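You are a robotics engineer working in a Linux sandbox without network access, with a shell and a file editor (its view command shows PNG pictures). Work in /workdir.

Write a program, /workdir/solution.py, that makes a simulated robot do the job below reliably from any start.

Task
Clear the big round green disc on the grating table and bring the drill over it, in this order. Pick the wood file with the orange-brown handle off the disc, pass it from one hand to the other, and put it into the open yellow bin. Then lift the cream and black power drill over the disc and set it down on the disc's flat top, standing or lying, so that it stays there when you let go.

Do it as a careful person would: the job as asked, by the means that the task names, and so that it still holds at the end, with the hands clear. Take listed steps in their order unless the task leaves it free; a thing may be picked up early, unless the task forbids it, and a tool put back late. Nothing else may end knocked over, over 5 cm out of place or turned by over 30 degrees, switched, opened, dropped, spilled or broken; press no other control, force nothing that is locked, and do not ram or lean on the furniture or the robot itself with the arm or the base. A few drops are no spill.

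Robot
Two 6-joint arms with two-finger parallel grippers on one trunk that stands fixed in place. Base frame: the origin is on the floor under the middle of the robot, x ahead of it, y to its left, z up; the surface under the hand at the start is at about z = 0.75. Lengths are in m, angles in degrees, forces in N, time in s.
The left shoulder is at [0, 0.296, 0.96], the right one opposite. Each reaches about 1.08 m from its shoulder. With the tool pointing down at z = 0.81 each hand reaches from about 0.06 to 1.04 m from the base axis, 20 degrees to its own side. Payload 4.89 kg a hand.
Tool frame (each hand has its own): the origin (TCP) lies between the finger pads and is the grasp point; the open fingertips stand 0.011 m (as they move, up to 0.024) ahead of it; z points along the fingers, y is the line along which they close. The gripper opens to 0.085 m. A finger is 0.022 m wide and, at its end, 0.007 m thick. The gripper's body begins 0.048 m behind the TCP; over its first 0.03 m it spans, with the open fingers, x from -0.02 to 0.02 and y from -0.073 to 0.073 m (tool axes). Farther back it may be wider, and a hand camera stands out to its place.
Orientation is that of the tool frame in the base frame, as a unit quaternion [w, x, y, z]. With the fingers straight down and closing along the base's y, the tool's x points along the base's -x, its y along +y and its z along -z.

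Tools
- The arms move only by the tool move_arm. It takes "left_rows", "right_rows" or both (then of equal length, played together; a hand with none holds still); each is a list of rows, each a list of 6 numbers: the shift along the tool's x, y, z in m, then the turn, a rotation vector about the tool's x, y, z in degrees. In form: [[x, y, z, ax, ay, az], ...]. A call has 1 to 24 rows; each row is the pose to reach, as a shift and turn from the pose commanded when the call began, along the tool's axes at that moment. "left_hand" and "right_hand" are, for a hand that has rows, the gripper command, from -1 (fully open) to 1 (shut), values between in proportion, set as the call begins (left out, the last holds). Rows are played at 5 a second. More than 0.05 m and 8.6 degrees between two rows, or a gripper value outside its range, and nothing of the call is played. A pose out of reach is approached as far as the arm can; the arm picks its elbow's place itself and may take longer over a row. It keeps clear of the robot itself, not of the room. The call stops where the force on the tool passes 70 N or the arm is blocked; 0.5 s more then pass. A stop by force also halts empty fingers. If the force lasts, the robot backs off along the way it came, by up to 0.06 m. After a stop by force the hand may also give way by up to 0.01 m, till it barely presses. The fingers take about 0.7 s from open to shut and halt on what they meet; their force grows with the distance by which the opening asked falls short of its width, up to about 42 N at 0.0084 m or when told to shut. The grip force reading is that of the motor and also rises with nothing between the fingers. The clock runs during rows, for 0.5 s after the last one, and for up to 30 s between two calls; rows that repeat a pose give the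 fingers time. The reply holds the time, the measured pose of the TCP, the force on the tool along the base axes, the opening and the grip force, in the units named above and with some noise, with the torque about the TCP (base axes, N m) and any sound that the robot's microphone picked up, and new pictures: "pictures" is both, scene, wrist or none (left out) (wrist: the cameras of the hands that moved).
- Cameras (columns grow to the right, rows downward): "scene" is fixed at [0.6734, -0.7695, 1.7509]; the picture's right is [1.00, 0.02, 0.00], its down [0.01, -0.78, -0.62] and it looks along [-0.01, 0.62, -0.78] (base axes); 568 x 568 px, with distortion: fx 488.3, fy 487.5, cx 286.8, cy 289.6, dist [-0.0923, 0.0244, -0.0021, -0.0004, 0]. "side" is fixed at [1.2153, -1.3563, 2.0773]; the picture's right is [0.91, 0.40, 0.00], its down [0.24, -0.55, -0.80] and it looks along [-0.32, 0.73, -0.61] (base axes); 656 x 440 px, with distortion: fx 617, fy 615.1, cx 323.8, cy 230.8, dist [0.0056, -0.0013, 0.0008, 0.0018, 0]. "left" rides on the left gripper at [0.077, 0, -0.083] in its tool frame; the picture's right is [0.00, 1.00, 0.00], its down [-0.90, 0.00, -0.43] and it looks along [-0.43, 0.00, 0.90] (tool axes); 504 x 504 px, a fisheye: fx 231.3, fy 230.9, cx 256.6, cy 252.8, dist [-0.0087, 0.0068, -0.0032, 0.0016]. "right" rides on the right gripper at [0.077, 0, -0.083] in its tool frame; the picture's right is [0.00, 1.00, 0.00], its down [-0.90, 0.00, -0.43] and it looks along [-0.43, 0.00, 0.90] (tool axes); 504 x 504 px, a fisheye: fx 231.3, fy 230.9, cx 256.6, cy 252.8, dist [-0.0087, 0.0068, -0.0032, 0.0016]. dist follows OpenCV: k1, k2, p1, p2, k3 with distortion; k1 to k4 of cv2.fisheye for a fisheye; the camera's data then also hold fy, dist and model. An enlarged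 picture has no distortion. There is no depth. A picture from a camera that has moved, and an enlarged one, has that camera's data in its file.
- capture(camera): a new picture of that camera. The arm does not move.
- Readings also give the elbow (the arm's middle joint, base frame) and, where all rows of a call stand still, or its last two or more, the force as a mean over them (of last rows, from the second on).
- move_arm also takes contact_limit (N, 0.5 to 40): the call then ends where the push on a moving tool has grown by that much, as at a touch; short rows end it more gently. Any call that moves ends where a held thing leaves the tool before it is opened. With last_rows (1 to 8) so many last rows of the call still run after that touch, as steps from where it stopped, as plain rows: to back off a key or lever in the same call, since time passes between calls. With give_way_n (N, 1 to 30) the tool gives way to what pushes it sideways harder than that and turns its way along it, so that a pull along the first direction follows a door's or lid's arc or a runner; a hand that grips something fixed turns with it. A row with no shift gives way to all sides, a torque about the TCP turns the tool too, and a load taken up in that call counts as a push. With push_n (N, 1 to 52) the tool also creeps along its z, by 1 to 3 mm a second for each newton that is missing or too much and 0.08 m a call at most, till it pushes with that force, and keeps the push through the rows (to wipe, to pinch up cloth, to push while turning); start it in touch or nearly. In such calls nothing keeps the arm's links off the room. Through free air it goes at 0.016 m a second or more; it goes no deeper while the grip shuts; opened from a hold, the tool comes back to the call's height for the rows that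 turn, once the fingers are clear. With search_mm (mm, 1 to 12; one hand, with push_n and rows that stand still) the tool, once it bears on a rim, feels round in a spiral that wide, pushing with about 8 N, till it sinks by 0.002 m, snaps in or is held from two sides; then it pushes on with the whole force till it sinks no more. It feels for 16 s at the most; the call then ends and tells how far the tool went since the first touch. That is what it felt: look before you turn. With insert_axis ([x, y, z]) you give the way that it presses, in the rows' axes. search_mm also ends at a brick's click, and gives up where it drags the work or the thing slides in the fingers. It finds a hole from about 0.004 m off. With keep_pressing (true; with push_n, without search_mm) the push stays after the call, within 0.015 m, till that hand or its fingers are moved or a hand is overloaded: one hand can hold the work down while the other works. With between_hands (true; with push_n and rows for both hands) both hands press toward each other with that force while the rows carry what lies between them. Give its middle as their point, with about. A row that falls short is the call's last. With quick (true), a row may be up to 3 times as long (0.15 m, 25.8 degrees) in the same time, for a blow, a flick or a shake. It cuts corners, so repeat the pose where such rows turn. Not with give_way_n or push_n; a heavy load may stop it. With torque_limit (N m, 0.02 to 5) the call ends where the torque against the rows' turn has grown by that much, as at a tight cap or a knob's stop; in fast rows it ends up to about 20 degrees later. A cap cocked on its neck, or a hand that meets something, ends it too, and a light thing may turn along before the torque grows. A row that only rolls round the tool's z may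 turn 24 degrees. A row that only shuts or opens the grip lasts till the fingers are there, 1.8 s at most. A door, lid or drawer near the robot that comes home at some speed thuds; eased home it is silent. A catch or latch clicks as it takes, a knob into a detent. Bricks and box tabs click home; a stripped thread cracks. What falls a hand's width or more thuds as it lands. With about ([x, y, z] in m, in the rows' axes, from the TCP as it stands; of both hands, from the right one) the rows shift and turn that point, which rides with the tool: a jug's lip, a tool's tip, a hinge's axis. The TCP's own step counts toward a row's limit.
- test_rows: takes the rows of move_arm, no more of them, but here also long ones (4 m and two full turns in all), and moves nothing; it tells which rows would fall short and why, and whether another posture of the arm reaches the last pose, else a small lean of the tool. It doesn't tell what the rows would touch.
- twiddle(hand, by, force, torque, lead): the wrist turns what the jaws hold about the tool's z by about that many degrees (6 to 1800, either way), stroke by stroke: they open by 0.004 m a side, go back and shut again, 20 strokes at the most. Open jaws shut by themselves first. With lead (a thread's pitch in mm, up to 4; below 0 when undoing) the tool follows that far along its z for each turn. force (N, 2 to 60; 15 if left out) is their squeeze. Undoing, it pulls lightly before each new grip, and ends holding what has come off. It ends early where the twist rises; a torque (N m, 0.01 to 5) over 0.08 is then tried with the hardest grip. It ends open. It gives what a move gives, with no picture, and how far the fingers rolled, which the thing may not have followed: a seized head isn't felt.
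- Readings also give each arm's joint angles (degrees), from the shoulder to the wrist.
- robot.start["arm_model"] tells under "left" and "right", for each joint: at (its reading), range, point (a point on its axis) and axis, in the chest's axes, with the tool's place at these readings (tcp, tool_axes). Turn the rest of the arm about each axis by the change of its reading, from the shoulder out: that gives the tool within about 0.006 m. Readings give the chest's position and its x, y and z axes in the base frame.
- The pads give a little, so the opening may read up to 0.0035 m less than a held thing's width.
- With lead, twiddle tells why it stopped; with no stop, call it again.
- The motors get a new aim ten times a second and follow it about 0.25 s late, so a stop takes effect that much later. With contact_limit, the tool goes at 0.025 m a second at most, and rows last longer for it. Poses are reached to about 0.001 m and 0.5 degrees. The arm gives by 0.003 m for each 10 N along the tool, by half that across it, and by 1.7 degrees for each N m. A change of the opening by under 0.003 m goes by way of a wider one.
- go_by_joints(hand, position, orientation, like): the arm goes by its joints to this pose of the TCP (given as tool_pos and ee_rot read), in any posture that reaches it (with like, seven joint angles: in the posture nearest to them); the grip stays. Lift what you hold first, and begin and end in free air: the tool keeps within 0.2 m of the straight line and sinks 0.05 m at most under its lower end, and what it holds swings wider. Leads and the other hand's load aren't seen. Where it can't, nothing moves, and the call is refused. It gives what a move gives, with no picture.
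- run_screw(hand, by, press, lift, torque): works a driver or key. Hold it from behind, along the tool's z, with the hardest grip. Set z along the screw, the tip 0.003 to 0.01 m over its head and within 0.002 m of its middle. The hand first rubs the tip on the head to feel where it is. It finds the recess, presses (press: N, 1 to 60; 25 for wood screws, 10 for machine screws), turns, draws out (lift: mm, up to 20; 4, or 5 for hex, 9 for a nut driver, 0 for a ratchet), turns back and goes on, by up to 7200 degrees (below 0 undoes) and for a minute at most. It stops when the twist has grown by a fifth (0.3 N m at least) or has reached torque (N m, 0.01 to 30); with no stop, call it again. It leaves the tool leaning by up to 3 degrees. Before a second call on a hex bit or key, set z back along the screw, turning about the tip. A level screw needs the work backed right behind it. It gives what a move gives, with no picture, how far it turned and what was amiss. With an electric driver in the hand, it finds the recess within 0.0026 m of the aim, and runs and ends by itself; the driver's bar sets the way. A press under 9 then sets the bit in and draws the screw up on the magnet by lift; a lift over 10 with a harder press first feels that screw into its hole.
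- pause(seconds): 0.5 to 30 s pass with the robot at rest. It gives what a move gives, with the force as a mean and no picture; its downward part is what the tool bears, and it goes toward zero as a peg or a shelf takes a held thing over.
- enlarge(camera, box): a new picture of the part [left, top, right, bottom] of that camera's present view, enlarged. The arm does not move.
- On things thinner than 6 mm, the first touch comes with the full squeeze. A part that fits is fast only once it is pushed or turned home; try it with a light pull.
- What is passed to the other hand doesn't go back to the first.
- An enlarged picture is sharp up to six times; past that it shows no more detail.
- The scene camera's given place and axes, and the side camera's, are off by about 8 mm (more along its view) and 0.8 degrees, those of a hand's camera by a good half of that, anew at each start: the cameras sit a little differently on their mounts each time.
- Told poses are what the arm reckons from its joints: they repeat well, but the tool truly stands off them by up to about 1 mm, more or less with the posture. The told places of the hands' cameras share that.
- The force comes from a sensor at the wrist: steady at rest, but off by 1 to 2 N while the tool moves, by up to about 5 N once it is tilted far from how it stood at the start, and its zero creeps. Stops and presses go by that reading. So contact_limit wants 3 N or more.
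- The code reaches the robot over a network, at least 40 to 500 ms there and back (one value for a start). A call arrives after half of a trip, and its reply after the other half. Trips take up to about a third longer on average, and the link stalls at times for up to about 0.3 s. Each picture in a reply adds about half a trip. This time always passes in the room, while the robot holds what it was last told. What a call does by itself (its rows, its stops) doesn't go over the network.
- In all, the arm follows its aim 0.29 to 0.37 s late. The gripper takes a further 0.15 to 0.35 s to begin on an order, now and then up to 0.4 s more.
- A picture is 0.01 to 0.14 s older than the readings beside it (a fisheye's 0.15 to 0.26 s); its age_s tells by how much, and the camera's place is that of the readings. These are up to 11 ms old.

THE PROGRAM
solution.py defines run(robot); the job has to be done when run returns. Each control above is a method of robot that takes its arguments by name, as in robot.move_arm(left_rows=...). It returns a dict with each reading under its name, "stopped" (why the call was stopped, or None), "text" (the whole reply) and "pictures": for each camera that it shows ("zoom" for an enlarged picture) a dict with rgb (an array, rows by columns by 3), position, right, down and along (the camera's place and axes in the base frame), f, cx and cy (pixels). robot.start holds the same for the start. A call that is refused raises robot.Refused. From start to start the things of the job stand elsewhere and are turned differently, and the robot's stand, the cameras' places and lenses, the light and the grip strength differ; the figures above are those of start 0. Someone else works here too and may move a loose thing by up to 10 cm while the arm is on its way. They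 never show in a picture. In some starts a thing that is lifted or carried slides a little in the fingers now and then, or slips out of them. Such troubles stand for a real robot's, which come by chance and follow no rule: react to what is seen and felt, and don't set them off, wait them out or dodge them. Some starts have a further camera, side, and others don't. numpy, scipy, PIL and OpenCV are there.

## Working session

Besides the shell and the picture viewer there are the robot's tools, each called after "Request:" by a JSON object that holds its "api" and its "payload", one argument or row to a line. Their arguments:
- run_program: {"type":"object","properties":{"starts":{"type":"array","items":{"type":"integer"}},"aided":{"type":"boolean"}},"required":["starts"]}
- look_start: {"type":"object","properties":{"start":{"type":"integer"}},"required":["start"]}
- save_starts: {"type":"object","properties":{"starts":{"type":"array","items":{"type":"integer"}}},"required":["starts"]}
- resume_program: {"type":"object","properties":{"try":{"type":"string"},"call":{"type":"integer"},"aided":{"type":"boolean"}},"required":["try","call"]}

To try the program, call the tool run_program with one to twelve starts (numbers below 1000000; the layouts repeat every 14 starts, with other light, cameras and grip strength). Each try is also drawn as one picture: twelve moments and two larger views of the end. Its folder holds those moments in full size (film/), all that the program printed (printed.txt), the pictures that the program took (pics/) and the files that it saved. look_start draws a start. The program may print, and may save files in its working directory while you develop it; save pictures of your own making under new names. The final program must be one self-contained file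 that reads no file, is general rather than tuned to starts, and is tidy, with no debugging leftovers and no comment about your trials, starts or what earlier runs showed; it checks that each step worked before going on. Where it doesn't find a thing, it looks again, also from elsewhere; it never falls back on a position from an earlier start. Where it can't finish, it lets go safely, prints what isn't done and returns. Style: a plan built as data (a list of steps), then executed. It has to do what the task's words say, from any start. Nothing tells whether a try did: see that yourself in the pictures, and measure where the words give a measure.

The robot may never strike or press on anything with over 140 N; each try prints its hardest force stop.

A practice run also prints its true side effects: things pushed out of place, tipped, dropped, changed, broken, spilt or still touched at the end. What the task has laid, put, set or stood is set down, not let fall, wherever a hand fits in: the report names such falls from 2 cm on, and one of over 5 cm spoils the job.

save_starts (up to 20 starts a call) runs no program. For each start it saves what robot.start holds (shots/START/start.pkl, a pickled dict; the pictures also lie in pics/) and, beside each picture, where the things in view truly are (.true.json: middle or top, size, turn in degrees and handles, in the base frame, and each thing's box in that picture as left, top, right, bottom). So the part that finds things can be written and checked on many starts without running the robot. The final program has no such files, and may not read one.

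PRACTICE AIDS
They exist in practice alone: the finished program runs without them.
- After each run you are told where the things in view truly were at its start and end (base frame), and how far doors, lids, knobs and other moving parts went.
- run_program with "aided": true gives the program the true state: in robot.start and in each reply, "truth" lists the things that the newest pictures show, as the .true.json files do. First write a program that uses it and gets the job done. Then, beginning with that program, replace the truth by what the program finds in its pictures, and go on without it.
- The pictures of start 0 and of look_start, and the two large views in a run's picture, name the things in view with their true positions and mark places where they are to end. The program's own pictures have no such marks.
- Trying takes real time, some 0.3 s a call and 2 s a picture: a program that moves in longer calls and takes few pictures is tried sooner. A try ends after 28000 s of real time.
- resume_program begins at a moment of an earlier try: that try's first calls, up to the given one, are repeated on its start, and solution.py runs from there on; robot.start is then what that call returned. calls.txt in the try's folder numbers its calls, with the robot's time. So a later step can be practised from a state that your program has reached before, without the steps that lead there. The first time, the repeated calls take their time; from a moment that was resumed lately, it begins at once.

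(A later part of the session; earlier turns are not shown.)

```bash
cd /workdir; cat dev/parts/p6*
```

```text
# ---------------------------------------------------------------- the robot among the things

HANDS = ("right", "left")
WIDE = 0.085
THINNEST = {FILE: 0.002, DRILL: 0.02}
NEVER = -np.inf

# What a hand holds: the thing, its pose in the tool frame, and the opening when it was gripped.
Load = namedtuple("Load", "thing hold width")

Way = namedtuple("Way", "state cost path")
CLEAR, TIGHT, BARRED = range(3)


class Setback(Exception):
    """Something went other than planned."""


def other(hand):
    return "left" if hand == "right" else "right"


def downward(x, y, z):
    return frame((x, y, z), x=-X, z=-UP)


def parking(hand):
    return downward(0.42, 0.5 if hand == "left" else -0.5, 1.25)


def ranked(options):
    """The choices of those (merit, choice) pairs that can be done, the best first."""
    return [choice for merit, choice in sorted(options, key=lambda option: -option[0]) if merit > NEVER]


def exists(choices):
    return any(True for _ in choices)


def first(choices, purpose):
    for choice in choices:
        return choice
    raise Setback(f"there is no way to {purpose}")


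class Rig:
    """The robot, and what is known of the things round it."""

    def __init__(self, robot):
        self.robot, self.now = robot, robot.start
        chest = np.array(robot.start["chest position"])
        self.arms = {hand: Arm(robot.start["arm_model"][hand], chest) for hand in HANDS}
        self.fixed_cameras = [name for name in robot.start["pictures"] if name not in HANDS]
        self.camera_offsets, self.colour_gains = {}, {}
        self.disc = None
        self.lying = {}
        self.missing = {FILE, BIN, DRILL}
        self.first_places, self.sightings = {}, {}
        self.vain_looks, self.vain_grips = [], Counter()
        self.held = {}
        self.giver = self.taker = None
        self.passed = self.file_caught = self.drill_set = False

    # Readings

    def pose(self, hand):
        w, *xyz = self.now[f"{hand}_ee_rot"]
        pose = shift(*self.now[f"{hand}_tool_pos"])
        pose[:3, :3] = Rotation.from_quat([*xyz, w]).as_matrix()
        return pose

    def opening(self, hand):
        return self.now[f"{hand}_grip_width"]

    def upward_force(self, hand):
        return self.now[f"{hand}_contact_force"][2]

    def holder(self, thing):
        return next((hand for hand, load in self.held.items() if load.thing is thing), None)

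    def where(self, thing):
        hand = self.holder(thing)
        return self.pose(hand) @ self.held[hand].hold if hand else self.lying.get(thing)

    def look(self, camera, thing=None, fingers_hide=True):
        """A new view, which knows what stands in the way of this thing."""
        picture = self.call("capture", camera=camera)["pictures"][camera]
        blind = [self.body(hand, load=False) for hand in HANDS if hand != camera]
        blind += [placed(self.where(each), each.spheres + (0, 0, 0, 0.003)) for each in (FILE, DRILL)
                  if each is not thing and each not in self.missing]
        offset = np.zeros(3)
        if camera in HANDS:
            offset = self.pose(camera)[:3, :3] @ self.camera_offsets.get(camera, offset)
            if fingers_hide:
                blind.append(placed(self.pose(camera), hand_outline(self.opening(camera))))
        return View(camera, picture, offset, self.colour_gains.get(camera, 1.0), np.vstack(blind), self.lying.get(BIN))

    def enlarge(self, view, point, half_width=48):
        """The part of a camera's present view round a point, in more detail."""
        middle = np.clip(view.project(point)[0], half_width, np.array(view.rgb.shape[1::-1]) - half_width)
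        box = [round(value) for value in (*middle - half_width, *middle + half_width)]
        picture = self.call("enlarge", camera=view.camera, box=box)["pictures"]["zoom"]
        return View(view.camera, picture, view.offset, view.gains, view.blind, view.bin_pose)

    # Reach and clearance

    def rider(self, hand, opening=None, load=True):
        """The hand and its load as spheres in the tool frame. True stands for its present load."""
        load = self.held.get(hand) if load is True else load
        spheres = hand_spheres(self.opening(hand) if opening is None else opening)
        return np.vstack([spheres, placed(load.hold, load.thing.spheres)]) if load else spheres

    def body(self, hand, pose=None, load=True):
        pose = self.pose(hand) if pose is None else pose
        return np.vstack([self.arms[hand].links(pose), placed(pose, self.rider(hand, load=load))])

    def busy_partner(self, hand):
        """The other arm's body if it holds something; an empty one would make way."""
        return self.body(other(hand)) if other(hand) in self.held else None

    def distances(self, points, partner=None, ignore=None):
        """Distances of points to the disc, to each thing and to a partner arm."""
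        found = [thing.distance(pose, points) for thing, pose in self.lying.items()
                 if thing is not ignore and thing not in self.missing]
        if self.disc is not None:
            found.append(disc_distance(points - self.disc))
        if partner is not None:
            found.append(sphere_distance(points, partner))
        return found

    def clearances(self, hand, poses, rider, partner, ignore=None):
        """The clearance from each obstacle at each pose. While a thing is missing, all below the
        disc's top counts as taken."""
        spheres = np.concatenate([self.arms[hand].posture(poses)[2], placed(poses, rider)], 1)
        points = spheres[..., :3]
        floor = np.maximum(points[..., 2] - (DISC_TOP if self.missing else TABLE), 0.3 - points[..., 0])
        return (np.array([floor, *self.distances(points, partner, ignore)]) - spheres[..., 3]).min(-1)

    def rate(self, hand, poses, rider, least, partner=None, ignore=None):
        """How comfortably the hand passes through these poses with at least this clearance."""
        ease = self.arms[hand].ease(poses)
        if ease < 4:
            return NEVER
        partner = self.busy_partner(hand) if partner is None else partner
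        spare = self.clearances(hand, np.array(poses), rider, partner, ignore).min(1) - least
        return min(ease, 22) - 300 * np.maximum(0.025 - spare, 0).sum() if spare.min() > 0 else NEVER

    def drafts(self, hand, goal):
        """Plain ways to a pose, the shortest first: out, across and in. The drill stays level."""
        start = self.pose(hand)
        anchor = inverse(start) @ shift(*DRILL.middle(self.where(DRILL))) if self.holder(DRILL) == hand else np.eye(4)
        top = max(start[2, 3], goal[2, 3])

        def vias(pose):
            inward = unit((self.arms[hand].base - pose[:3, 3]) * (1, 1, 0))
            moves = product((0, 0.1, 0.25), top - pose[2, 3] + np.array([0, 0.08, 0.2]))
            return [pose, backed(pose, 0.1), *(shift(*inward * pull + UP * rise) @ pose for pull, rise in moves)]

        def leg(a, b, long_way=False):
            return sweep(a @ anchor, b @ anchor, long_way) @ inverse(anchor)

        outs, ins = [leg(start, via) for via in vias(start)], [leg(via, goal) for via in vias(goal)]
        return sorted((np.concatenate([out, leg(out[-1], back[0], long_way)[1:], back[1:]])
                       for out, back, long_way in product(outs, ins, (False, True))), key=len)

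    def route(self, hand, goal, partner, margin):
        """The best Way to a pose: short, within reach and with about this margin to things."""
        rider, start = self.rider(hand), self.pose(hand)
        ends = self.clearances(hand, np.array([start, goal]), rider, partner).min(1, keepdims=True)
        least_ease = min(0.5, self.arms[hand].ease([start]) - 1)

        def judged(path, limit=np.inf):
            ease = self.arms[hand].posture(path)[1]
            cost = len(path) + 0.2 * (np.maximum(8 - ease, 0) ** 2).sum()
            if cost > limit:
                return Way(BARRED, np.inf, path)
            room = self.clearances(hand, path, rider, partner)
            state = sum((room < np.minimum(ends - 0.003, least)).any() for least in (margin / 3, 0.003))
            cost += 20 * (np.maximum(1 - room / margin, 0) ** 2).sum()
            return Way(BARRED if ease.min() < least_ease else state, cost, path)

        def better(*ways):
            return min(ways, key=lambda way: way[:2])

        best = Way(BARRED, np.inf, None)
        for path in self.drafts(hand, goal):
            best = better(best, judged(path, best.cost if best.state == CLEAR else np.inf))
        room = self.clearances(hand, best.path, rider, partner)
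        if best.state != CLEAR or (room < 0.7 * np.minimum(ends, margin)).any():
            best = better(best, judged(relaxed(best.path, lambda path: judged(path).cost)))
        return best

    def has_way(self, hand, goal):
        return self.route(hand, goal, self.busy_partner(hand), 0.05).state == CLEAR

    # Moving

    def call(self, control, **arguments):
        """Use a control of the robot, and see that no load has been lost."""
        try:
            self.now = {**self.now, **getattr(self.robot, control)(**arguments)}
        except self.robot.Refused as refusal:
            raise Setback(f"{control} was refused: {refusal}") from refusal
        for hand, load in self.held.items():
            if self.opening(hand) < THINNEST[load.thing]:
                self.unload(hand)
                self.missing.add(load.thing)
                self.call("pause", seconds=2.0)
                raise Setback(f"the {load.thing.name} slipped out of the {hand} hand")
        return self.now

    def play(self, hand, path, speed, touch=None):
        """Run along a path, easing in and out. Tells whether a touch of this force ended it."""
        steps = np.array([gap(a, b) for a, b in zip(path, path[1:])]) / (0.04, 7.0)
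        effort = np.r_[0, np.cumsum(steps.max(1) + 1e-6)] / speed
        calls = math.ceil(effort[-1] / 20)
        count = math.ceil(effort[-1] / calls) + 2
        pace = np.minimum(np.minimum(np.arange(1, count + 1), np.arange(count, 0, -1)), 3)
        shares = np.append(np.cumsum(pace) / pace.sum(), 1)
        for call in range(calls):
            at = np.minimum((call + shares) / calls, 1) * effort[-1]
            start = self.pose(hand)
            local = inverse(start) @ path
            shifts = [np.interp(at, effort, local[:, axis, 3]) for axis in range(3)]
            turns = Slerp(effort, Rotation.from_matrix(local[:, :3, :3]))(at).as_rotvec(degrees=True)
            arguments = {f"{hand}_rows": np.column_stack([*shifts, turns]).tolist()}
            if touch:
                arguments["contact_limit"] = touch
            stopped = self.call("move_arm", **arguments)["stopped"]
            if stopped and touch and "as was asked" in stopped:
                return True
            if stopped:
                self.call("pause", seconds=0.5)
                raise Setback(f"the {hand} hand was stopped: {stopped}")
            aim = start @ shift(*np.array(shifts)[:, -1]) @ turn(turns[-1], np.linalg.norm(turns[-1]))
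            distance, angle = gap(self.pose(hand), aim)
            if distance > 0.015 or angle > 5:
                raise Setback(f"the {hand} hand fell short")
        return False

    def make_way(self, hand, path, room):
        """Park the other hand if it is empty and leaves less than this room along the path."""
        if other(hand) not in self.held:
            if self.clearances(hand, path, self.rider(hand), self.body(other(hand)))[-1].min() < room:
                self.park(other(hand))

    def move(self, hand, *keys, speed=0.4, touch=None):
        """Go straight through these poses."""
        path = thread([self.pose(hand), *keys])
        self.make_way(hand, path, 0.04)
        return self.play(hand, path, speed, touch)

    def reach(self, hand, goal, margin=0.05):
        """Find a way to a pose and take it."""
        state, _, path = self.route(hand, goal, self.busy_partner(hand), margin)
        if state == BARRED:
            raise Setback(f"the {hand} hand has no clear way")
        self.make_way(hand, path, 0.08)
        self.play(hand, path, 0.6 if hand in self.held else 1.0)

    def is_parked(self, hand):
        return gap(self.pose(hand), parking(hand))[0] < 0.02

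    def park(self, hand):
        if not self.is_parked(hand):
            state, _, path = self.route(hand, parking(hand), self.body(other(hand)), 0.06)
            if state == BARRED:
                raise Setback(f"the {hand} hand can't make way")
            self.play(hand, path, 0.8)

    def grip(self, hand, opening):
        if abs(self.opening(hand) - opening) > 0.004:
            self.call("move_arm", **{f"{hand}_rows": [[0] * 6] * 6, f"{hand}_hand": 1 - 2 * opening / WIDE})

    def seize(self, hand, thing, widest):
        """Shut the hand. If the opening fits, the thing is its load. The pads square it up, unless
        it is heavy and gripped aslant."""
        hold = inverse(self.pose(hand)) @ self.where(thing)
        self.grip(hand, 0)
        if not THINNEST[thing] < self.opening(hand) < widest:
            return False
        across = max(hold[:3, :3].T, key=lambda axis: abs(axis[1]))
        axis, angle = tilt_between(across, Y * np.sign(across[1]))
        if thing is FILE or angle < 8:
            hold = turn(axis, angle) @ hold
            hold[1, 3] = 0
        self.held.pop(self.holder(thing), None)
        self.lying.pop(thing, None)
        self.held[hand] = Load(thing, hold, self.opening(hand))
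        return True

    def unload(self, hand):
        load = self.held.pop(hand)
        self.lying[load.thing] = self.pose(hand) @ load.hold

    def draw_back(self, hand, opening, distance):
        """Open the fingers, then take the hand straight back."""
        self.grip(hand, opening)
        self.move(hand, backed(self.pose(hand), distance))
```

```bash
cd /workdir; cat dev/parts/p7*
```

```text
# ---------------------------------------------------------------- looking round

CAMERA = np.array([0.077, 0, -0.083])
LOOKOUTS = [("right", downward(0.62, -0.4, 1.32)), ("left", downward(0.62, 0.2, 1.27)),
            ("left", downward(0.8, 0.3, 1.2)), ("right", downward(0.75, -0.1, 1.25)),
            ("left", downward(0.45, 0.0, 1.25)), ("right", downward(0.45, -0.7, 1.25))]


def glances(rig, thing=None):
    """Views that take no move."""
    return [rig.look(camera, thing) for camera in (*rig.fixed_cameras, *HANDS) if camera not in rig.held]


def lookouts(rig, thing=None):
    """Views of the workplace from one place above it after another."""
    for hand, pose in LOOKOUTS:
        if hand not in rig.held and rig.rate(hand, [pose], rig.rider(hand), 0.05) > NEVER and rig.has_way(hand, pose):
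            rig.reach(hand, pose)
            yield rig.look(hand, thing)


def viewpoints(rig, hand, points, distances, thing=None, aim=0):
    """(merit, direction, tool pose) of the ways in which a hand's camera can look at some points.
    With aim 0 they lie ahead of the camera, beside the fingers. A loaded hand looks past its load."""
    target, rider = points.mean(0), rig.rider(hand)
    directions = [(0, 0), *product((20, 40, 60), range(0, 360, 30))]
    for (tilt, heading), distance, skew in product(directions, distances, (-33, 33) if hand in rig.held else (0,)):
        way = carry(turn(UP, heading) @ turn(Y, tilt), -UP)
        eye = target - way * distance
        pose = frame(eye, x=rig.arms[hand].base - target, z=way) @ turn(X, skew) @ turn(Y, aim) @ shift(*-CAMERA)
        merit = rig.rate(hand, [pose], rider, 0.045)
        if merit > NEVER:
            lines = np.linspace(eye, points, 50)[:-2]
            covered = np.min(rig.distances(lines, rig.busy_partner(hand), thing), (0, 1)) < 0.004
            yield merit - 40 * covered.mean() - 30 * distance - 10 * gap(rig.pose(hand), pose)[0], way, pose


def inspect(rig, thing, pose, liking, hands=HANDS):
    """A view of the thing's place from a direction that `liking` rates well, in a list that stays
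    empty if no hand can get there."""
    points = carry(pose, thing.middles)
    options = ranked((merit + liking(way) - 15 * (hand in rig.held), (hand, viewpoint))
                     for hand in hands if rig.holder(DRILL) != hand
                     for merit, way, viewpoint in viewpoints(rig, hand, points, (0.33, 0.42, 0.55), thing))
    for hand, viewpoint in options[:25]:
        if rig.has_way(hand, viewpoint):
            rig.reach(hand, viewpoint)
            return [rig.look(hand, thing)]
    return []


def find_disc(rig):
    votes = 0
    for view in chain((rig.look(camera) for camera in rig.fixed_cameras), lookouts(rig)):
        votes = votes + disc_votes(view)
        middle = GROUND.reshape(-1, 2)[votes.argmax()]
        rival = votes[np.linalg.norm(GROUND - middle, axis=2) > 0.1].max()
        if view.fisheye and votes.max() > max(0.4, 1.3 * rival):
            rig.disc = np.append(middle, DISC_TOP)
            rig.giver, rig.taker = sorted(HANDS, key=lambda hand: np.linalg.norm(rig.arms[hand].base - rig.disc))
            return
    raise Setback("the disc is not to be seen")


def check_hand_camera(rig, hand):
    """Find how a hand's camera sits and how it shows colours, with the fingertips before the disc."""
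    rig.grip(hand, WIDE)
    spot = rig.disc + 0.04 * unit((rig.arms[hand].base - rig.disc) * (1, 1, 0))
    poses = ranked((merit - 15 * way[2], pose)
                   for merit, way, pose in viewpoints(rig, hand, spot[None], [0.27], aim=39))
    brightest, estimates = np.asarray(rig.robot.start["pictures"][hand]["rgb"], np.float32), [np.zeros(3)]
    gains = np.ones(3)
    for pose in poses[:4]:
        rig.reach(hand, pose)
        view = rig.look(hand)
        gains = colour_gains(view, rig.disc)
        view.rgb = brightest = np.maximum(brightest, view.rgb)
        offset = camera_offset(view, rig.pose(hand), rig.opening(hand))
        if offset is not None:
            estimates.append(offset)
            if np.linalg.norm(estimates[-1] - estimates[-2]) < 0.0012:
                break
    rig.park(hand)
    rig.camera_offsets[hand], rig.colour_gains[hand] = estimates[-1], gains


def check_cameras(rig):
    for camera in (*HANDS, *rig.fixed_cameras):
        if camera in HANDS and camera not in rig.colour_gains:
            check_hand_camera(rig, camera)
        elif camera not in rig.colour_gains:
            rig.colour_gains[camera] = colour_gains(rig.look(camera), rig.disc)


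def surface_under(rig, point):
    return DISC_TOP if np.linalg.norm((point - rig.disc)[:2]) < 0.28 else TABLE


def likely(rig, thing, views, near, rests):
    """Plausible matches for a thing in any of these views, the best and the nearest to a hint first."""
    def merit(match):
        distance = 0 if near is None else np.linalg.norm((thing.middle(match.pose) - near)[:2])
        return match.agreement * math.sqrt(match.shown) - 0.3 * max(distance - 0.2, 0)
    return ranked((merit(match), match) for view in views for match in search(thing, view, rig.disc, rests)
                  if match.agreement > 0.5 and match.shown > 0.25)


def guesses(rig, thing):
    """Poses at which the thing may be: where it was last known, then what the cameras suggest."""
    near = rig.disc if thing is FILE else None
    if thing in rig.lying:
        near = thing.middle(rig.lying[thing])
        yield thing.rested(rig.lying[thing], surface_under(rig, near))
    for views in chain([glances(rig, thing)], ([view] for view in lookouts(rig, thing))):
        yield from (match.pose for match in likely(rig, thing, views, near, thing.rests)[:3])


def find(rig, thing):
    """Go and look at one guess after another until the thing is plainly seen."""
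    disturbed = thing is not BIN and thing in rig.lying
    rests = thing.rests + FILE_LEANS if disturbed and thing is FILE else thing.rests
    visited = []
    for guess in guesses(rig, thing):
        spot = thing.middle(guess)
        if any(np.linalg.norm(spot - earlier) < 0.06 for earlier in visited):
            continue
        visited.append(spot)
        tried = [unit(spot - eye) for target, eye in rig.vain_looks if np.linalg.norm(spot - target) < 0.1]
        views = rig.sightings[thing] = inspect(
            rig, thing, guess, lambda way: -40 * abs(way[2] + 0.93) - 40 * sum(way @ each > 0.93 for each in tried))
        matches = likely(rig, thing, views, spot, rests)
        if matches and (disturbed or thing is DRILL or np.linalg.norm(thing.middle(matches[0].pose) - spot) > 0.1):
            matches = from_two_sides(rig, thing, matches[:5])
        if matches and matches[0].agreement > RECOGNISED and matches[0].shown > 0.5:
            rig.lying[thing] = matches[0].pose
            if thing is FILE and carry(rig.lying[FILE], FILE.middles)[:, 2].max() < TABLE + 0.03:
                check_direction(rig, views)
            rig.first_places.setdefault(thing, thing.middle(matches[0].pose))
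            rig.missing.remove(thing)
            rig.vain_looks.clear()
            return
        rig.vain_looks += [(spot, view.position) for view in views[:1]]
    raise Setback(f"the {thing.name} is not to be seen")


def from_two_sides(rig, thing, matches):
    """Check matches from another side as well, which also tells whether the thing leans on something."""
    pose, views = matches[0].pose, rig.sightings[thing]
    before, across = unit(thing.middle(pose) - views[0].position), unit(np.cross(UP, pose[:3, 0]))
    views += inspect(rig, thing, pose,
                     lambda way: 30 * abs(way @ across) - 20 * way[2] - 2 * abs(tilt_between(way, before)[1] - 40))
    if len(views) < 2:
        return []
    options = []
    for match in matches:
        level = thing.levelled(match.pose, surface_under(rig, thing.middle(match.pose)))
        options.append((0.08, refine(thing, views, level)))
        if thing is not BIN:
            options.append((0, refine_leaning(thing, views, match.pose, 0.06)))
    most = max(1, *(match.evidence for _, match in options))
    return ranked((bonus + match.agreement + 0.5 * match.evidence / most, match) for bonus, match in options
                  if thing.lowest(match.pose)[2] > TABLE - 0.04)


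def check_direction(rig, views):
    """On the grating the blade hardly shows, but the enlarged handle's taper tells which way it points."""
    pose = rig.lying[FILE]
    turned = about(HANDLE.middle(pose), turn(UP, 180)) @ pose
    close = rig.enlarge(views[-1], HANDLE.middle(pose))
    as_found, as_turned = (refine(HANDLE, [close], each, ANY_LEVEL, reach=0.02) for each in (pose, turned))
    if as_turned.shown > 0.7 and as_turned.evidence > 1.005 * as_found.evidence:
        rig.lying[FILE] = refine(FILE, views, turned).pose


def find_missing(rig):
    for hand in HANDS:
        if hand not in rig.held:
            rig.grip(hand, WIDE)
    for thing in (BIN, DRILL, FILE):
        if thing in rig.missing:
            find(rig, thing)


def still_there(rig, thing, view):
    """Take the thing's pose afresh from a view, if it is about where it was."""
    pose = rig.lying[thing]
    if thing.levelling(pose)[1] < 5:
        match, leeway = refine(thing, [view], pose, firmness=3 * (thing is FILE)), 0.035
    else:
        rig.sightings[thing].append(view)
        match, leeway = refine_leaning(thing, rig.sightings[thing], pose, 0.04), 0.07
    if match.agreement < STILL_THERE[thing] or thing.moved(match.pose, pose) > leeway:
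        return False
    rig.lying[thing] = match.pose
    return True


def recheck(rig, thing, view):
    if not still_there(rig, thing, view):
        rig.missing.add(thing)
        raise Setback(f"the {thing.name} is not where it was")


def measure_hold(rig, hand, views, holds=None):
    """Fit to the views how the load sits in the hand. `holds` are the guesses, the likeliest first."""
    load, tool = rig.held[hand], rig.pose(hand)

    def fitted(guesses):
        matches = (refine(load.thing, views, tool @ hold, IN_JAWS, tool, firmness=2 if views[1:] else 6)
                   for hold in guesses)
        return ranked((match.agreement - 0.015 * order, match) for order, match in enumerate(matches))[0]

    match = fitted(holds or [load.hold])
    if match.agreement < RECOGNISED and views[1:]:
        swung = fitted(turn(Y, swing) @ inverse(tool) @ match.pose for swing in (0, -25, 25, -50, 50, -75, 75))
        match = swung if swung.agreement > match.agreement + 0.05 else match
    if match.agreement > 0.5:
        rig.held[hand] = load._replace(hold=inverse(tool) @ match.pose)


def own_view(rig, hand):
    """The hand's view of its load. A handle that reaches out under the camera is in front of the fingers."""
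    load = rig.held[hand]
    return rig.look(hand, load.thing, fingers_hide=load.thing is DRILL or load.hold[0, 3] < 0.09)


def measure_from_side(rig, hand):
    """Let the other hand look at the load from the side, where a swing shows best."""
    thing, across = rig.held[hand].thing, rig.pose(hand)[:3, 1]
    side_views = inspect(rig, thing, rig.where(thing), lambda way: 50 * abs(way @ across), [other(hand)])
    measure_hold(rig, hand, [own_view(rig, hand), *side_views])
```

```bash
cd /workdir; cat dev/parts/p8*
```

```text
# ---------------------------------------------------------------- picking up and setting down

def close_in(rig, hand, thing, grip, opening, standoffs):
    """Bring the open hand near a grip (given in the thing's frame), looking again at each standoff."""
    rig.reach(hand, backed(rig.lying[thing] @ grip, standoffs[0]), margin=0.04)
    recheck(rig, thing, rig.look(hand, thing))
    rig.grip(hand, opening)
    for standoff in standoffs[1:]:
        touched = rig.move(hand, backed(rig.lying[thing] @ grip, standoff), touch=8)
        if touched or not still_there(rig, thing, rig.look(hand, thing)):
            abandon(rig, hand, thing, opening)
    return rig.lying[thing] @ grip


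def abandon(rig, hand, thing, opening):
    rig.draw_back(hand, opening, 0.08)
    if thing in rig.lying:
        rig.missing.add(thing)
    raise Setback(f"the {hand} hand missed the {thing.name}")


def set_down(rig, hand, poses, hover):
    """Take the load to the first of these poses that has a way to it, lower it until the surface
    bears it, let go and draw back."""
    thing = rig.held[hand].thing
    goals = (pose @ inverse(rig.held[hand].hold) for pose in islice(poses, 25))
    goal = first((goal for goal in goals if rig.has_way(hand, raised(goal, hover))), f"set the {thing.name} down")
    surface = surface_under(rig, thing.middle(goal @ rig.held[hand].hold))
    rig.reach(hand, raised(goal, hover))
    hanging = rig.upward_force(hand)
    if not rig.move(hand, raised(goal, -0.02), touch=12 if thing is DRILL else 4):
        raise Setback(f"there is nothing under the {thing.name}")
    if thing is DRILL:
        straighten(rig, hand)
        for _ in range(8):
            borne = DRILL_WEIGHT - (rig.upward_force(hand) - hanging)
            if abs(borne) < 3.5:
                break
            rig.move(hand, raised(rig.pose(hand), -0.0003 * borne))
    load = rig.held.pop(hand)
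    rig.lying[thing] = thing.levelled(rig.pose(hand) @ load.hold, surface)
    rig.draw_back(hand, min(load.width + 0.03, WIDE), 0.10)
    recheck(rig, thing, rig.look(hand, thing))


def tipping(tool, edge, axis, angle):
    """Tool poses that tip a held thing about an edge that it stands on."""
    return [raised(about(edge, turn(axis, angle * part)) @ tool, 0.004) for part in np.linspace(0, 1, 8)]


def straighten(rig, hand):
    """If the drill has swung in the fingers, tip it level about the edge that it stands on."""
    if other(hand) in rig.held:
        return
    measure_from_side(rig, hand)
    pose = rig.where(DRILL)
    axis, angle = DRILL.levelling(pose)
    for share in (1, 0.7, 0.4) if angle > 4 else ():
        keys = tipping(rig.pose(hand), DRILL.lowest(pose), axis, angle * share)
        if rig.rate(hand, keys, rig.rider(hand, load=None), 0.005) > NEVER:
            rig.move(hand, *keys, speed=0.3)
            rig.move(hand, raised(rig.pose(hand), -0.02), touch=12)
            return


def places(rig, hand, load, pose, spots, yaws):
    """(merit, pose) for setting a load, which is now at this pose, down with its middle over some spot."""
    thing, rider = load.thing, rig.rider(hand, load.width, load)
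    for roll in (0, -35, 35) if thing is FILE else (0,):
        level = thing.levelled(pose @ turn(X, roll), 0)
        fingers = placed(level @ inverse(load.hold), hand_spheres(load.width))
        level = raised(level, np.clip((fingers[:, 3] - fingers[:, 2]).max(), 0, 0.012))
        middle = thing.middle(level) * (1, 1, 0)
        for spot, yaw in product(spots, yaws):
            place = shift(*spot[:2], surface_under(rig, spot)) @ turn(UP, yaw) @ shift(*-middle) @ level
            tool = place @ inverse(load.hold)
            merit = rig.rate(hand, [raised(tool, 0.06), tool, backed(tool, 0.1)], rider, -0.006, ignore=thing)
            if merit > NEVER and (thing is FILE or rig.arms[hand].ease([pose @ inverse(load.hold), tool]) > 0):
                yield merit - 0.05 * abs(yaw) - 0.2 * abs(roll), place


def round_about(point, radii):
    return [point, *(point + carry(turn(UP, heading), X * radius)
                     for radius, heading in product(radii, range(0, 360, 45)))]


def put_aside(rig, hand):
    """Set a load down where it is easily gripped again: on the disc, or round the drill's first place."""
    load, base = rig.held[hand], rig.arms[hand].base
    spots = round_about(rig.disc, (0.07,)) + round_about(rig.first_places[DRILL], (0.1, 0.18, 0.26))
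    spots = [spot for spot in spots if not 0.1 < np.linalg.norm((spot - rig.disc)[:2]) < 0.38]

    def handiness(place):
        room = room_for_square_grip(rig, hand, place) if load.thing is FILE else 0
        return 3 * room - 60 * np.linalg.norm(load.thing.middle(place) - base)

    options = places(rig, hand, load, rig.where(load.thing), spots, range(-180, 180, 30))
    set_down(rig, hand, ranked((merit + handiness(place), place) for merit, place in options), 0.05)


def first_or_regrip(rig, hand, options, purpose):
    """The best of the options. If there is none, the load is put aside to be gripped anew."""
    choices = ranked(options)
    if not choices:
        put_aside(rig, hand)
    return first(choices, purpose)


# ---------------------------------------------------------------- the file

# The way into the bin: the file's slope, how far it is held back, and its height over the floor.
BIN_WAY = ((10, 0.03, 0.28), (10, 0.03, 0.17), (20, 0.035, 0.10), (20, 0.003, 0.06), (18, 0, 0.003), (4, 0, 0.002))

# Where a lying file can be gripped: how far from its butt, the opening to come with, how far the
# fingertips have to get past its axis, and the merit.
Spot = namedtuple("Spot", "along opening bite merit")
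GIVER_SPOTS = [Spot(0.05, 0.055, 0.004, 0), Spot(0.025, 0.048, 0.004, -25)]
TAKER_SPOTS = [Spot(0.136, 0.036, 0.004, 35), Spot(0.06, 0.05, 0.004, 40), Spot(0.185, 0.036, 0.003, 25),
               Spot(0.025, 0.048, 0.004, 20), Spot(0.112, 0.03, 0.002, 5), Spot(0.228, 0.03, 0.001, 0)]

# The taker's grips at the root of the blade, with their merits: on its flats, or on its edges.
BLADE_GRIPS = [(merit, BLADE @ turn(X, roll) @ downward(0.016, 0, 0) @ turn(Y, -5) @ shift(0, 0, -0.008))
               for merit, roll in ((0, 90), (0, -90), (-20, 0), (-20, 180))]


def chord(hold):
    """In the tool frame: the middle of the held file, x along it away from the camera, z to the wrist."""
    ends = carry(hold, [(0, 0, 0), FILE_TIP])
    along = ends[1] - ends[0]
    return frame(ends.mean(0), x=-UP, z=-along * np.sign(along[0])) @ turn(X + UP, 180)


def bin_ways(rig, load):
    """Tool poses that take the held file slantwise down onto either diagonal of the bin's floor."""
    to_tool = inverse(chord(load.hold))
    outline = carry(to_tool @ load.hold, FILE.corners)
    _, tip = finger_state(load.width)
    low_points = np.vstack([carry(load.hold, FILE.corners),
                            block((-0.011, -load.width / 2 - 0.007, tip), (0.011, load.width / 2 + 0.007, tip))])
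    for side in (1, -1):
        headings = [turn(UP, 90 + side * yaw) for yaw in np.arange(20, 40, 0.25)]
        heading = min(headings, key=lambda each: (np.ptp(carry(each, outline), axis=0)[:2] - BIN_INSIDE).max())
        laid = carry(heading, outline) * (1, 1, 0)
        centred = rig.lying[BIN] @ shift(*-(laid.min(0) + laid.max(0)) / 2) @ heading
        keys = []
        for slope, back, height in BIN_WAY:
            tool = centred @ shift(-back, 0, 0) @ turn(Y, slope) @ turn(X, 0.7 * side * slope) @ to_tool
            keys.append(raised(tool, TABLE + BIN_FLOOR + height - carry(tool, low_points)[:, 2].min()))
        yield keys


def free_bin_ways(rig, load):
    """(merit, way) for the taker with this load."""
    rider = rig.rider(rig.taker, load.width, load)
    return [(rig.rate(rig.taker, thread(keys), rider, -0.004, ignore=FILE), keys) for keys in bin_ways(rig, load)]


def room_over_bin(rig, drill):
    """The clearance between the drill at this pose and the taker on its best way into the bin."""
    load = rig.held.get(rig.taker)
    if load is None or load.thing is not FILE:
        load = Load(FILE, inverse(BLADE_GRIPS[0][1]), 0.005)
    rider, rooms = rig.rider(rig.taker, load.width, load), []
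    for keys in bin_ways(rig, load):
        path = thread(keys)
        if rig.arms[rig.taker].ease(path) > 4:
            spheres = placed(path, rider)
            rooms.append((DRILL.distance(drill, spheres[..., :3]) - spheres[..., 3]).min())
    return max(rooms, default=np.inf)


def within_bin(rig, points, height):
    x, y, z = carry(inverse(rig.lying[BIN]) @ rig.lying[FILE], points).T
    return np.all((abs(x) < BIN_INSIDE[0] / 2 + 0.008) & (abs(y) < BIN_INSIDE[1] / 2 + 0.008) & (z < height))


def file_in_bin(rig):
    """Whether the file has been passed, and both its middle and its lower end are in the bin."""
    if not rig.passed or FILE not in rig.lying:
        return False
    foot = (0.04 if rig.lying[FILE][2, 0] > 0 else 0.2, 0, 0)
    return within_bin(rig, [FILE.mass_centre, foot], BIN_RIM - 0.02)


def file_sticks_out(rig):
    return file_in_bin(rig) and not within_bin(rig, [(0.02, 0, 0), (0.22, 0, 0)], BIN_RIM)


def grips_at(rig, hand, spot, pose, pitches=range(-40, 41, 10), rolls=range(-30, 31, 10)):
    """(merit, grip in the file's frame) for getting the fingertips past the lying file at this spot."""
    square = about(FILE.middle(pose), turn(*FILE.levelling(pose)).T)
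    level = inverse(square) @ pose
    point = carry(level, (spot.along, 0, 0) if spot.along < FERRULE else carry(BLADE, (spot.along - FERRULE, 0, 0)))
    rider, (_, tip) = rig.rider(hand, spot.opening, None), finger_state(spot.opening)
    for facing, pitch, roll in product((1, -1), pitches, rolls):
        tool = square @ frame(point, x=level[:3, 0] * facing, z=-UP) @ turn(X, roll) @ turn(Y, pitch)
        shallowest = backed(tool, tip - spot.bite + 0.006 * math.tan(math.radians(abs(pitch))))
        merit = rig.rate(hand, sweep(shallowest, backed(tool, 0.11)), rider, 0.001, ignore=FILE)
        if merit > NEVER:
            merit += facing * (3 if hand == rig.giver else -8) - 0.4 * abs(pitch) - 0.5 * abs(roll)
            yield merit, inverse(pose) @ backed(tool, 0.011)


def room_for_square_grip(rig, hand, pose):
    spot = GIVER_SPOTS[0] if hand == rig.giver else TAKER_SPOTS[0]
    return max((merit for merit, _ in grips_at(rig, hand, spot, pose, [0], [0])), default=-20)


def file_grips(rig):
    """(merit, (hand, spot, grip)). Once the file has been passed, the taker is preferred, above all
    with a grip that lets it go straight on to the bin. No other grip takes the file out of the bin."""
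    for hand, spot in [*product([rig.giver], GIVER_SPOTS), *product([rig.taker] * rig.passed, TAKER_SPOTS)]:
        misses = rig.vain_grips[spot]
        for merit, grip in grips_at(rig, hand, spot, rig.lying[FILE]):
            direct = spot == TAKER_SPOTS[0] and ranked(free_bin_ways(rig, Load(FILE, inverse(grip), 0.005))) != []
            if direct or not file_in_bin(rig):
                yield merit + spot.merit + 30 * direct - 20 * misses * (misses - 1), (hand, spot, grip)


def room_over_file(rig, drill):
    """The distance between the drill at this pose and the line on which a hand comes down on the fallen file."""
    if FILE not in rig.lying or HANDLE.middle(rig.lying[FILE])[2] > DISC_TOP:
        return np.inf
    return DRILL.distance(drill, HANDLE.middle(rig.lying[FILE]) + np.linspace(0 * UP, 0.25 * UP, 6)).min()


def pick_file(rig):
    """Go down round the file until the fingertips touch what it lies on, and leave them room to shut."""
    if room_over_file(rig, rig.lying[DRILL]) < 0.15 and not exists(file_grips(rig)):
        shift_drill(rig)
    hand, spot, grip = first(ranked(file_grips(rig)), "grip the file")
    rig.vain_grips[spot] += 1
    tool = close_in(rig, hand, FILE, grip, spot.opening, (0.09, 0.03))
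    touched = rig.move(hand, backed(tool, -0.009), touch=5)
    rig.move(hand, backed(rig.pose(hand), 0.0256 - finger_state(spot.opening)[1]) if touched else tool)
    if not (still_there(rig, FILE, rig.look(hand, FILE)) and gap(rig.pose(hand), rig.lying[FILE] @ grip)[0] < 0.016
            and rig.seize(hand, FILE, 0.036)):
        abandon(rig, hand, FILE, spot.opening)
    rig.vain_grips.clear()
    rig.move(hand, backed(rig.pose(hand), 0.06))
    if spot.along > FERRULE:
        measure_blade_hold(rig, hand, [own_view(rig, hand)])


def measure_blade_hold(rig, hand, views):
    """The pads turn the blade onto its flats or its edges; the views tell which way up."""
    load = rig.held[hand] = rig.held[hand]._replace(width=rig.opening(hand))
    blade = load.hold @ BLADE
    root, along = blade[:3, 3] * (1, 0, 1), blade[:3, 0] * (1, 0, 1)
    normal = Y if load.width < 0.011 else np.cross(along, Y)
    normals = sorted((normal, -normal), key=lambda each: -each @ blade[:3, 2])
    measure_hold(rig, hand, views, [frame(root, along, each) @ inverse(BLADE) for each in normals])


def taker_grips(rig, tool, load):
    """(merit, grip) for the taker while the giver is at this pose."""
    partner, rider = rig.body(rig.giver, tool, load=False), rig.rider(rig.taker, 0.04)
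    links = rig.arms[rig.giver].links(tool)
    for merit, grip in BLADE_GRIPS:
        taking = tool @ load.hold @ grip
        if taking[2, 2] < -0.2:
            mine = rig.arms[rig.taker].links(taking)
            apart = (sphere_distance(mine[:, :3], links) - mine[:, 3]).min()
            yield (merit + 200 * min(apart, 0.12)
                   + rig.rate(rig.taker, [taking, backed(taking, 0.12)], rider, 0.012, partner)), grip


def pass_file(rig):
    """The giver holds the file out over the disc, and the taker takes it by the blade."""
    giver, taker = rig.giver, rig.taker
    load, rider = rig.held[giver], rig.rider(giver)
    towards = unit((rig.arms[taker].base - rig.disc) * (1, 1, 0))
    options = []
    for lead, yaw, roll in product((0.12, 0.18), range(0, 360, 15), (-45, -30, 30, 45)):
        tool = shift(*rig.disc + lead * towards + 0.14 * UP) @ turn(UP, yaw) @ turn(X, roll) @ inverse(chord(load.hold))
        merit = rig.rate(giver, [tool, backed(tool, 0.1)], rider, 0.04)
        if merit > NEVER:
            merit -= 60 * lead + 0.02 * gap(rig.pose(giver), tool)[1]
            options += [(merit + extra, (tool, grip)) for extra, grip in taker_grips(rig, tool, load)]
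    tool, grip = first_or_regrip(rig, giver, options, "pass the file")
    rig.reach(giver, tool)
    rig.grip(taker, WIDE)
    rig.reach(taker, backed(rig.where(FILE) @ grip, 0.12))
    measure_hold(rig, giver, [own_view(rig, giver), rig.look(taker, FILE)])
    grip = first(ranked(taker_grips(rig, rig.pose(giver), rig.held[giver])), "take the file as it is held")
    rig.grip(taker, 0.04)
    rig.reach(taker, backed(rig.where(FILE) @ grip, 0.06), margin=0.025)
    if rig.move(taker, rig.where(FILE) @ grip, touch=6) or not rig.seize(taker, FILE, 0.022):
        abandon(rig, taker, FILE, 0.04)
    rig.grip(giver, 0.06)
    rig.passed = True
    rig.move(giver, backed(rig.pose(giver), 0.1))
    measure_blade_hold(rig, taker, [own_view(rig, taker), rig.look(giver, FILE)])


def bin_file(rig):
    """Go down into the bin by stages, looking at each; lay the file on its floor and see that it lies there."""
    hand = rig.taker

    def way():
        return first_or_regrip(rig, hand, free_bin_ways(rig, rig.held[hand]), "bring the file into the bin")

    def look_at_bin():
        view = own_view(rig, hand)
        recheck(rig, BIN, view.behind(placed(rig.where(FILE), FILE.spheres + (0, 0, 0, 0.004)),
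                                      placed(rig.pose(hand), hand_outline(rig.opening(hand)))))
        return view

    rig.reach(hand, way()[0])
    held = refine(FILE, [look_at_bin()], rig.where(FILE), BUT_ROLL, rig.pose(hand), firmness=5)
    if held.agreement < RECOGNISED or FILE.moved(held.pose, rig.where(FILE)) > 0.009 or rig.file_caught:
        measure_from_side(rig, hand)
    rig.reach(hand, way()[1])
    look_at_bin()
    keys = way()
    rig.file_caught = rig.move(hand, *keys[2:], touch=4) and rig.pose(hand)[2, 3] > keys[-1][2, 3] + 0.018
    if rig.file_caught:
        rig.move(hand, *[key for key in keys[:1:-1] if key[2, 3] > rig.pose(hand)[2, 3]], keys[1])
        raise Setback("the file met something on its way into the bin")
    inside = own_view(rig, hand)
    if colour_maps(inside.rgb)[YELLOW, :int(inside.centre[1])].mean() < 0.3:
        rig.move(hand, *keys[:0:-1])
        rig.missing.add(BIN)
        raise Setback("the bin is not round the file")
    load = rig.held.pop(hand)
    rig.lying[FILE] = FILE.levelled(rig.pose(hand) @ load.hold, TABLE + BIN_FLOOR)
    rig.draw_back(hand, load.width + 0.019, 0.08)
    rig.move(hand, raised(rig.pose(hand), 0.12))
    rig.grip(hand, WIDE)
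    for thing in (BIN, FILE):
        recheck(rig, thing, rig.look(hand, thing))


# ---------------------------------------------------------------- the drill

def is_tipped(pose):
    return pose[2, 0] < -0.5


def drill_grips(pose):
    """(merit, grip in the drill's frame): on its handle if it lies on its side, else on its barrel."""
    if abs(pose[2, 1]) > 0.7:
        for facing, pitch, roll in product((1, -1), range(-45, 46, 15), range(-30, 31, 15)):
            grip = frame((-0.004, 0, 0.108), x=facing * UP, z=-Y * np.sign(pose[2, 1]))
            yield -0.3 * abs(pitch) - 0.6 * abs(roll), backed(grip @ turn(X, roll) @ turn(Y, pitch), 0.003)
    else:
        for tilt, facing in product(range(-45, 50, 5), (1, -1)):
            sine, cosine = math.sin(math.radians(tilt)), math.cos(math.radians(tilt))
            fingertips = (0.0215 + 0.011 * cosine, 0, 0.1905 - 0.011 * abs(sine))
            yield (5 * facing - 0.3 * abs(tilt - (-10 if is_tipped(pose) else 25)),
                   backed(frame(fingertips, -facing * X, (-sine, 0, -cosine)), 0.0194))


def lift_off(pose, tool):
    """Tool poses that take the drill just off the ground. If it is tipped, it is stood up first."""
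    keys = tipping(tool, carry(pose, DRILL_TOE), *tilt_between(pose[:3, 2], UP)) if is_tipped(pose) else [tool]
    return [*keys, raised(keys[-1], 0.025)]


def drill_plans(rig, pose, destinations, hands):
    """Each (hand, grip) by which the drill can be taken from this pose to a destination, the best first."""
    options = []
    for hand, (merit, grip) in product(hands, drill_grips(pose)):
        rider = rig.rider(hand, WIDE, None)
        if (DRILL.distance(inverse(grip), rider[:, :3]) - rider[:, 3]).min() > 0.006:
            keys = [backed(pose @ grip, 0.1), *lift_off(pose, pose @ grip)]
            merit += rig.rate(hand, keys, rider, 0.002, ignore=DRILL) + 10 * (hand == rig.giver)
            options.append((merit, (hand, grip, keys[-1] @ inverse(grip))))
    return ((hand, grip) for hand, grip, lifted in ranked(options)
            if exists(destinations(rig, hand, Load(DRILL, inverse(grip), 0.058), lifted)))


def nearest_places(rig, hand, load, pose, point, radii):
    options = places(rig, hand, load, pose, round_about(point, radii), range(-90, 91, 15))
    return ranked((merit - 100 * np.linalg.norm((DRILL.middle(place) - point)[:2]), place) for merit, place in options)


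def disc_places(rig, hand, load, pose):
    return nearest_places(rig, hand, load, pose, rig.disc, (0.05, 0.1))


def handy_places(rig, hand, load, pose):
    """Places near the drill where it is clear of bin and file, and from where it can go to the disc.
    Once it is in the hand, the least crowded place will do."""
    def crowding(place):
        return 0 if file_in_bin(rig) else max(0, 0.035 - room_over_bin(rig, place), 0.15 - room_over_file(rig, place))

    later = copy.copy(rig)
    later.held = {}
    for place in sorted(nearest_places(rig, hand, load, pose, DRILL.middle(pose), (0.04, 0.08, 0.14)), key=crowding):
        if (hand in rig.held or not crowding(place)) and exists(drill_plans(later, place, disc_places, [rig.giver])):
            yield place


def move_drill(rig, destinations, hover):
    """Pick the drill up, unless it is held, and set it down at the best of its destinations."""
    if not rig.holder(DRILL):
        free = [hand for hand in HANDS if hand not in rig.held]
        hand, grip = first(drill_plans(rig, rig.lying[DRILL], destinations, free), "move the drill")
        rig.grip(hand, WIDE)
        tool = close_in(rig, hand, DRILL, grip, WIDE, (0.10, 0.035, 0))
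        if gap(rig.pose(hand), tool)[0] > 0.012 or not rig.seize(hand, DRILL, 0.066):
            abandon(rig, hand, DRILL, WIDE)
        rig.move(hand, *lift_off(rig.where(DRILL), rig.pose(hand)), speed=0.2)
    hand = rig.holder(DRILL)
    set_down(rig, hand, destinations(rig, hand, rig.held[hand], rig.where(DRILL)), hover)


def shift_drill(rig):
    move_drill(rig, handy_places, 0.025)


def drill_to_disc(rig):
    if DRILL in rig.lying and not exists(drill_plans(rig, rig.lying[DRILL], disc_places, HANDS)):
        shift_drill(rig)
    move_drill(rig, disc_places, 0.055)
    rig.drill_set = True


def drill_on_disc(rig):
    return (rig.drill_set and DRILL in rig.lying and not is_tipped(rig.lying[DRILL])
            and np.linalg.norm((DRILL.middle(rig.lying[DRILL]) - rig.disc)[:2]) < 0.15)


# ---------------------------------------------------------------- the plan

def withdraw(rig):
    for hand in HANDS:
        rig.park(hand)


# A step is tried until it is done or has had so many setbacks. Only a needed one then ends the job.
Step = namedtuple("Step", "name action done patience needed", defaults=(8, True))

PLAN = [
    Step("find the disc", find_disc, lambda rig: rig.disc is not None),
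    Step("check the cameras", check_cameras, lambda rig: set(rig.colour_gains) == {*HANDS, *rig.fixed_cameras}),
    Step("find the bin, the file and the drill", find_missing, lambda rig: not rig.missing),
    Step("make room over the bin", shift_drill,
         lambda rig: file_in_bin(rig) or (DRILL in rig.lying and room_over_bin(rig, rig.lying[DRILL]) > 0.015)),
    Step("pick up the file", pick_file, lambda rig: rig.holder(FILE) or file_in_bin(rig)),
    Step("pass the file", pass_file, lambda rig: rig.passed and rig.holder(FILE) != rig.giver),
    Step("put the file into the bin", bin_file, file_in_bin),
    Step("take the file up again if it sticks out", pick_file, lambda rig: not file_sticks_out(rig), 2, False),
    Step("set the drill on the disc", drill_to_disc, drill_on_disc),
    Step("take the hands away", withdraw, lambda rig: all(map(rig.is_parked, HANDS))),
]


def give_up(rig, step):
    for hand in HANDS:
        try:
            if hand in rig.held:
                put_aside(rig, hand)
            rig.park(hand)
        except Setback as setback:
            print(f"While letting go: {setback}")
    print("Not done:", "; ".join(each.name for each in PLAN[PLAN.index(step):] if each.needed))


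def run(robot):
    rig, setbacks = Rig(robot), Counter()

    def due(step):
        return not step.done(rig) and (step.needed or setbacks[step] < step.patience)

    while step := next(filter(due, PLAN), None):
        if setbacks[step] == step.patience:
            return give_up(rig, step)
        try:
            step.action(rig)
            if not step.done(rig):
                raise Setback("it has not turned out as it should")
        except Setback as setback:
            print(f"Setback in '{step.name}': {setback}")
            setbacks[step] += 1
    print("Done: the file is in the bin and the drill is on the disc.")
```

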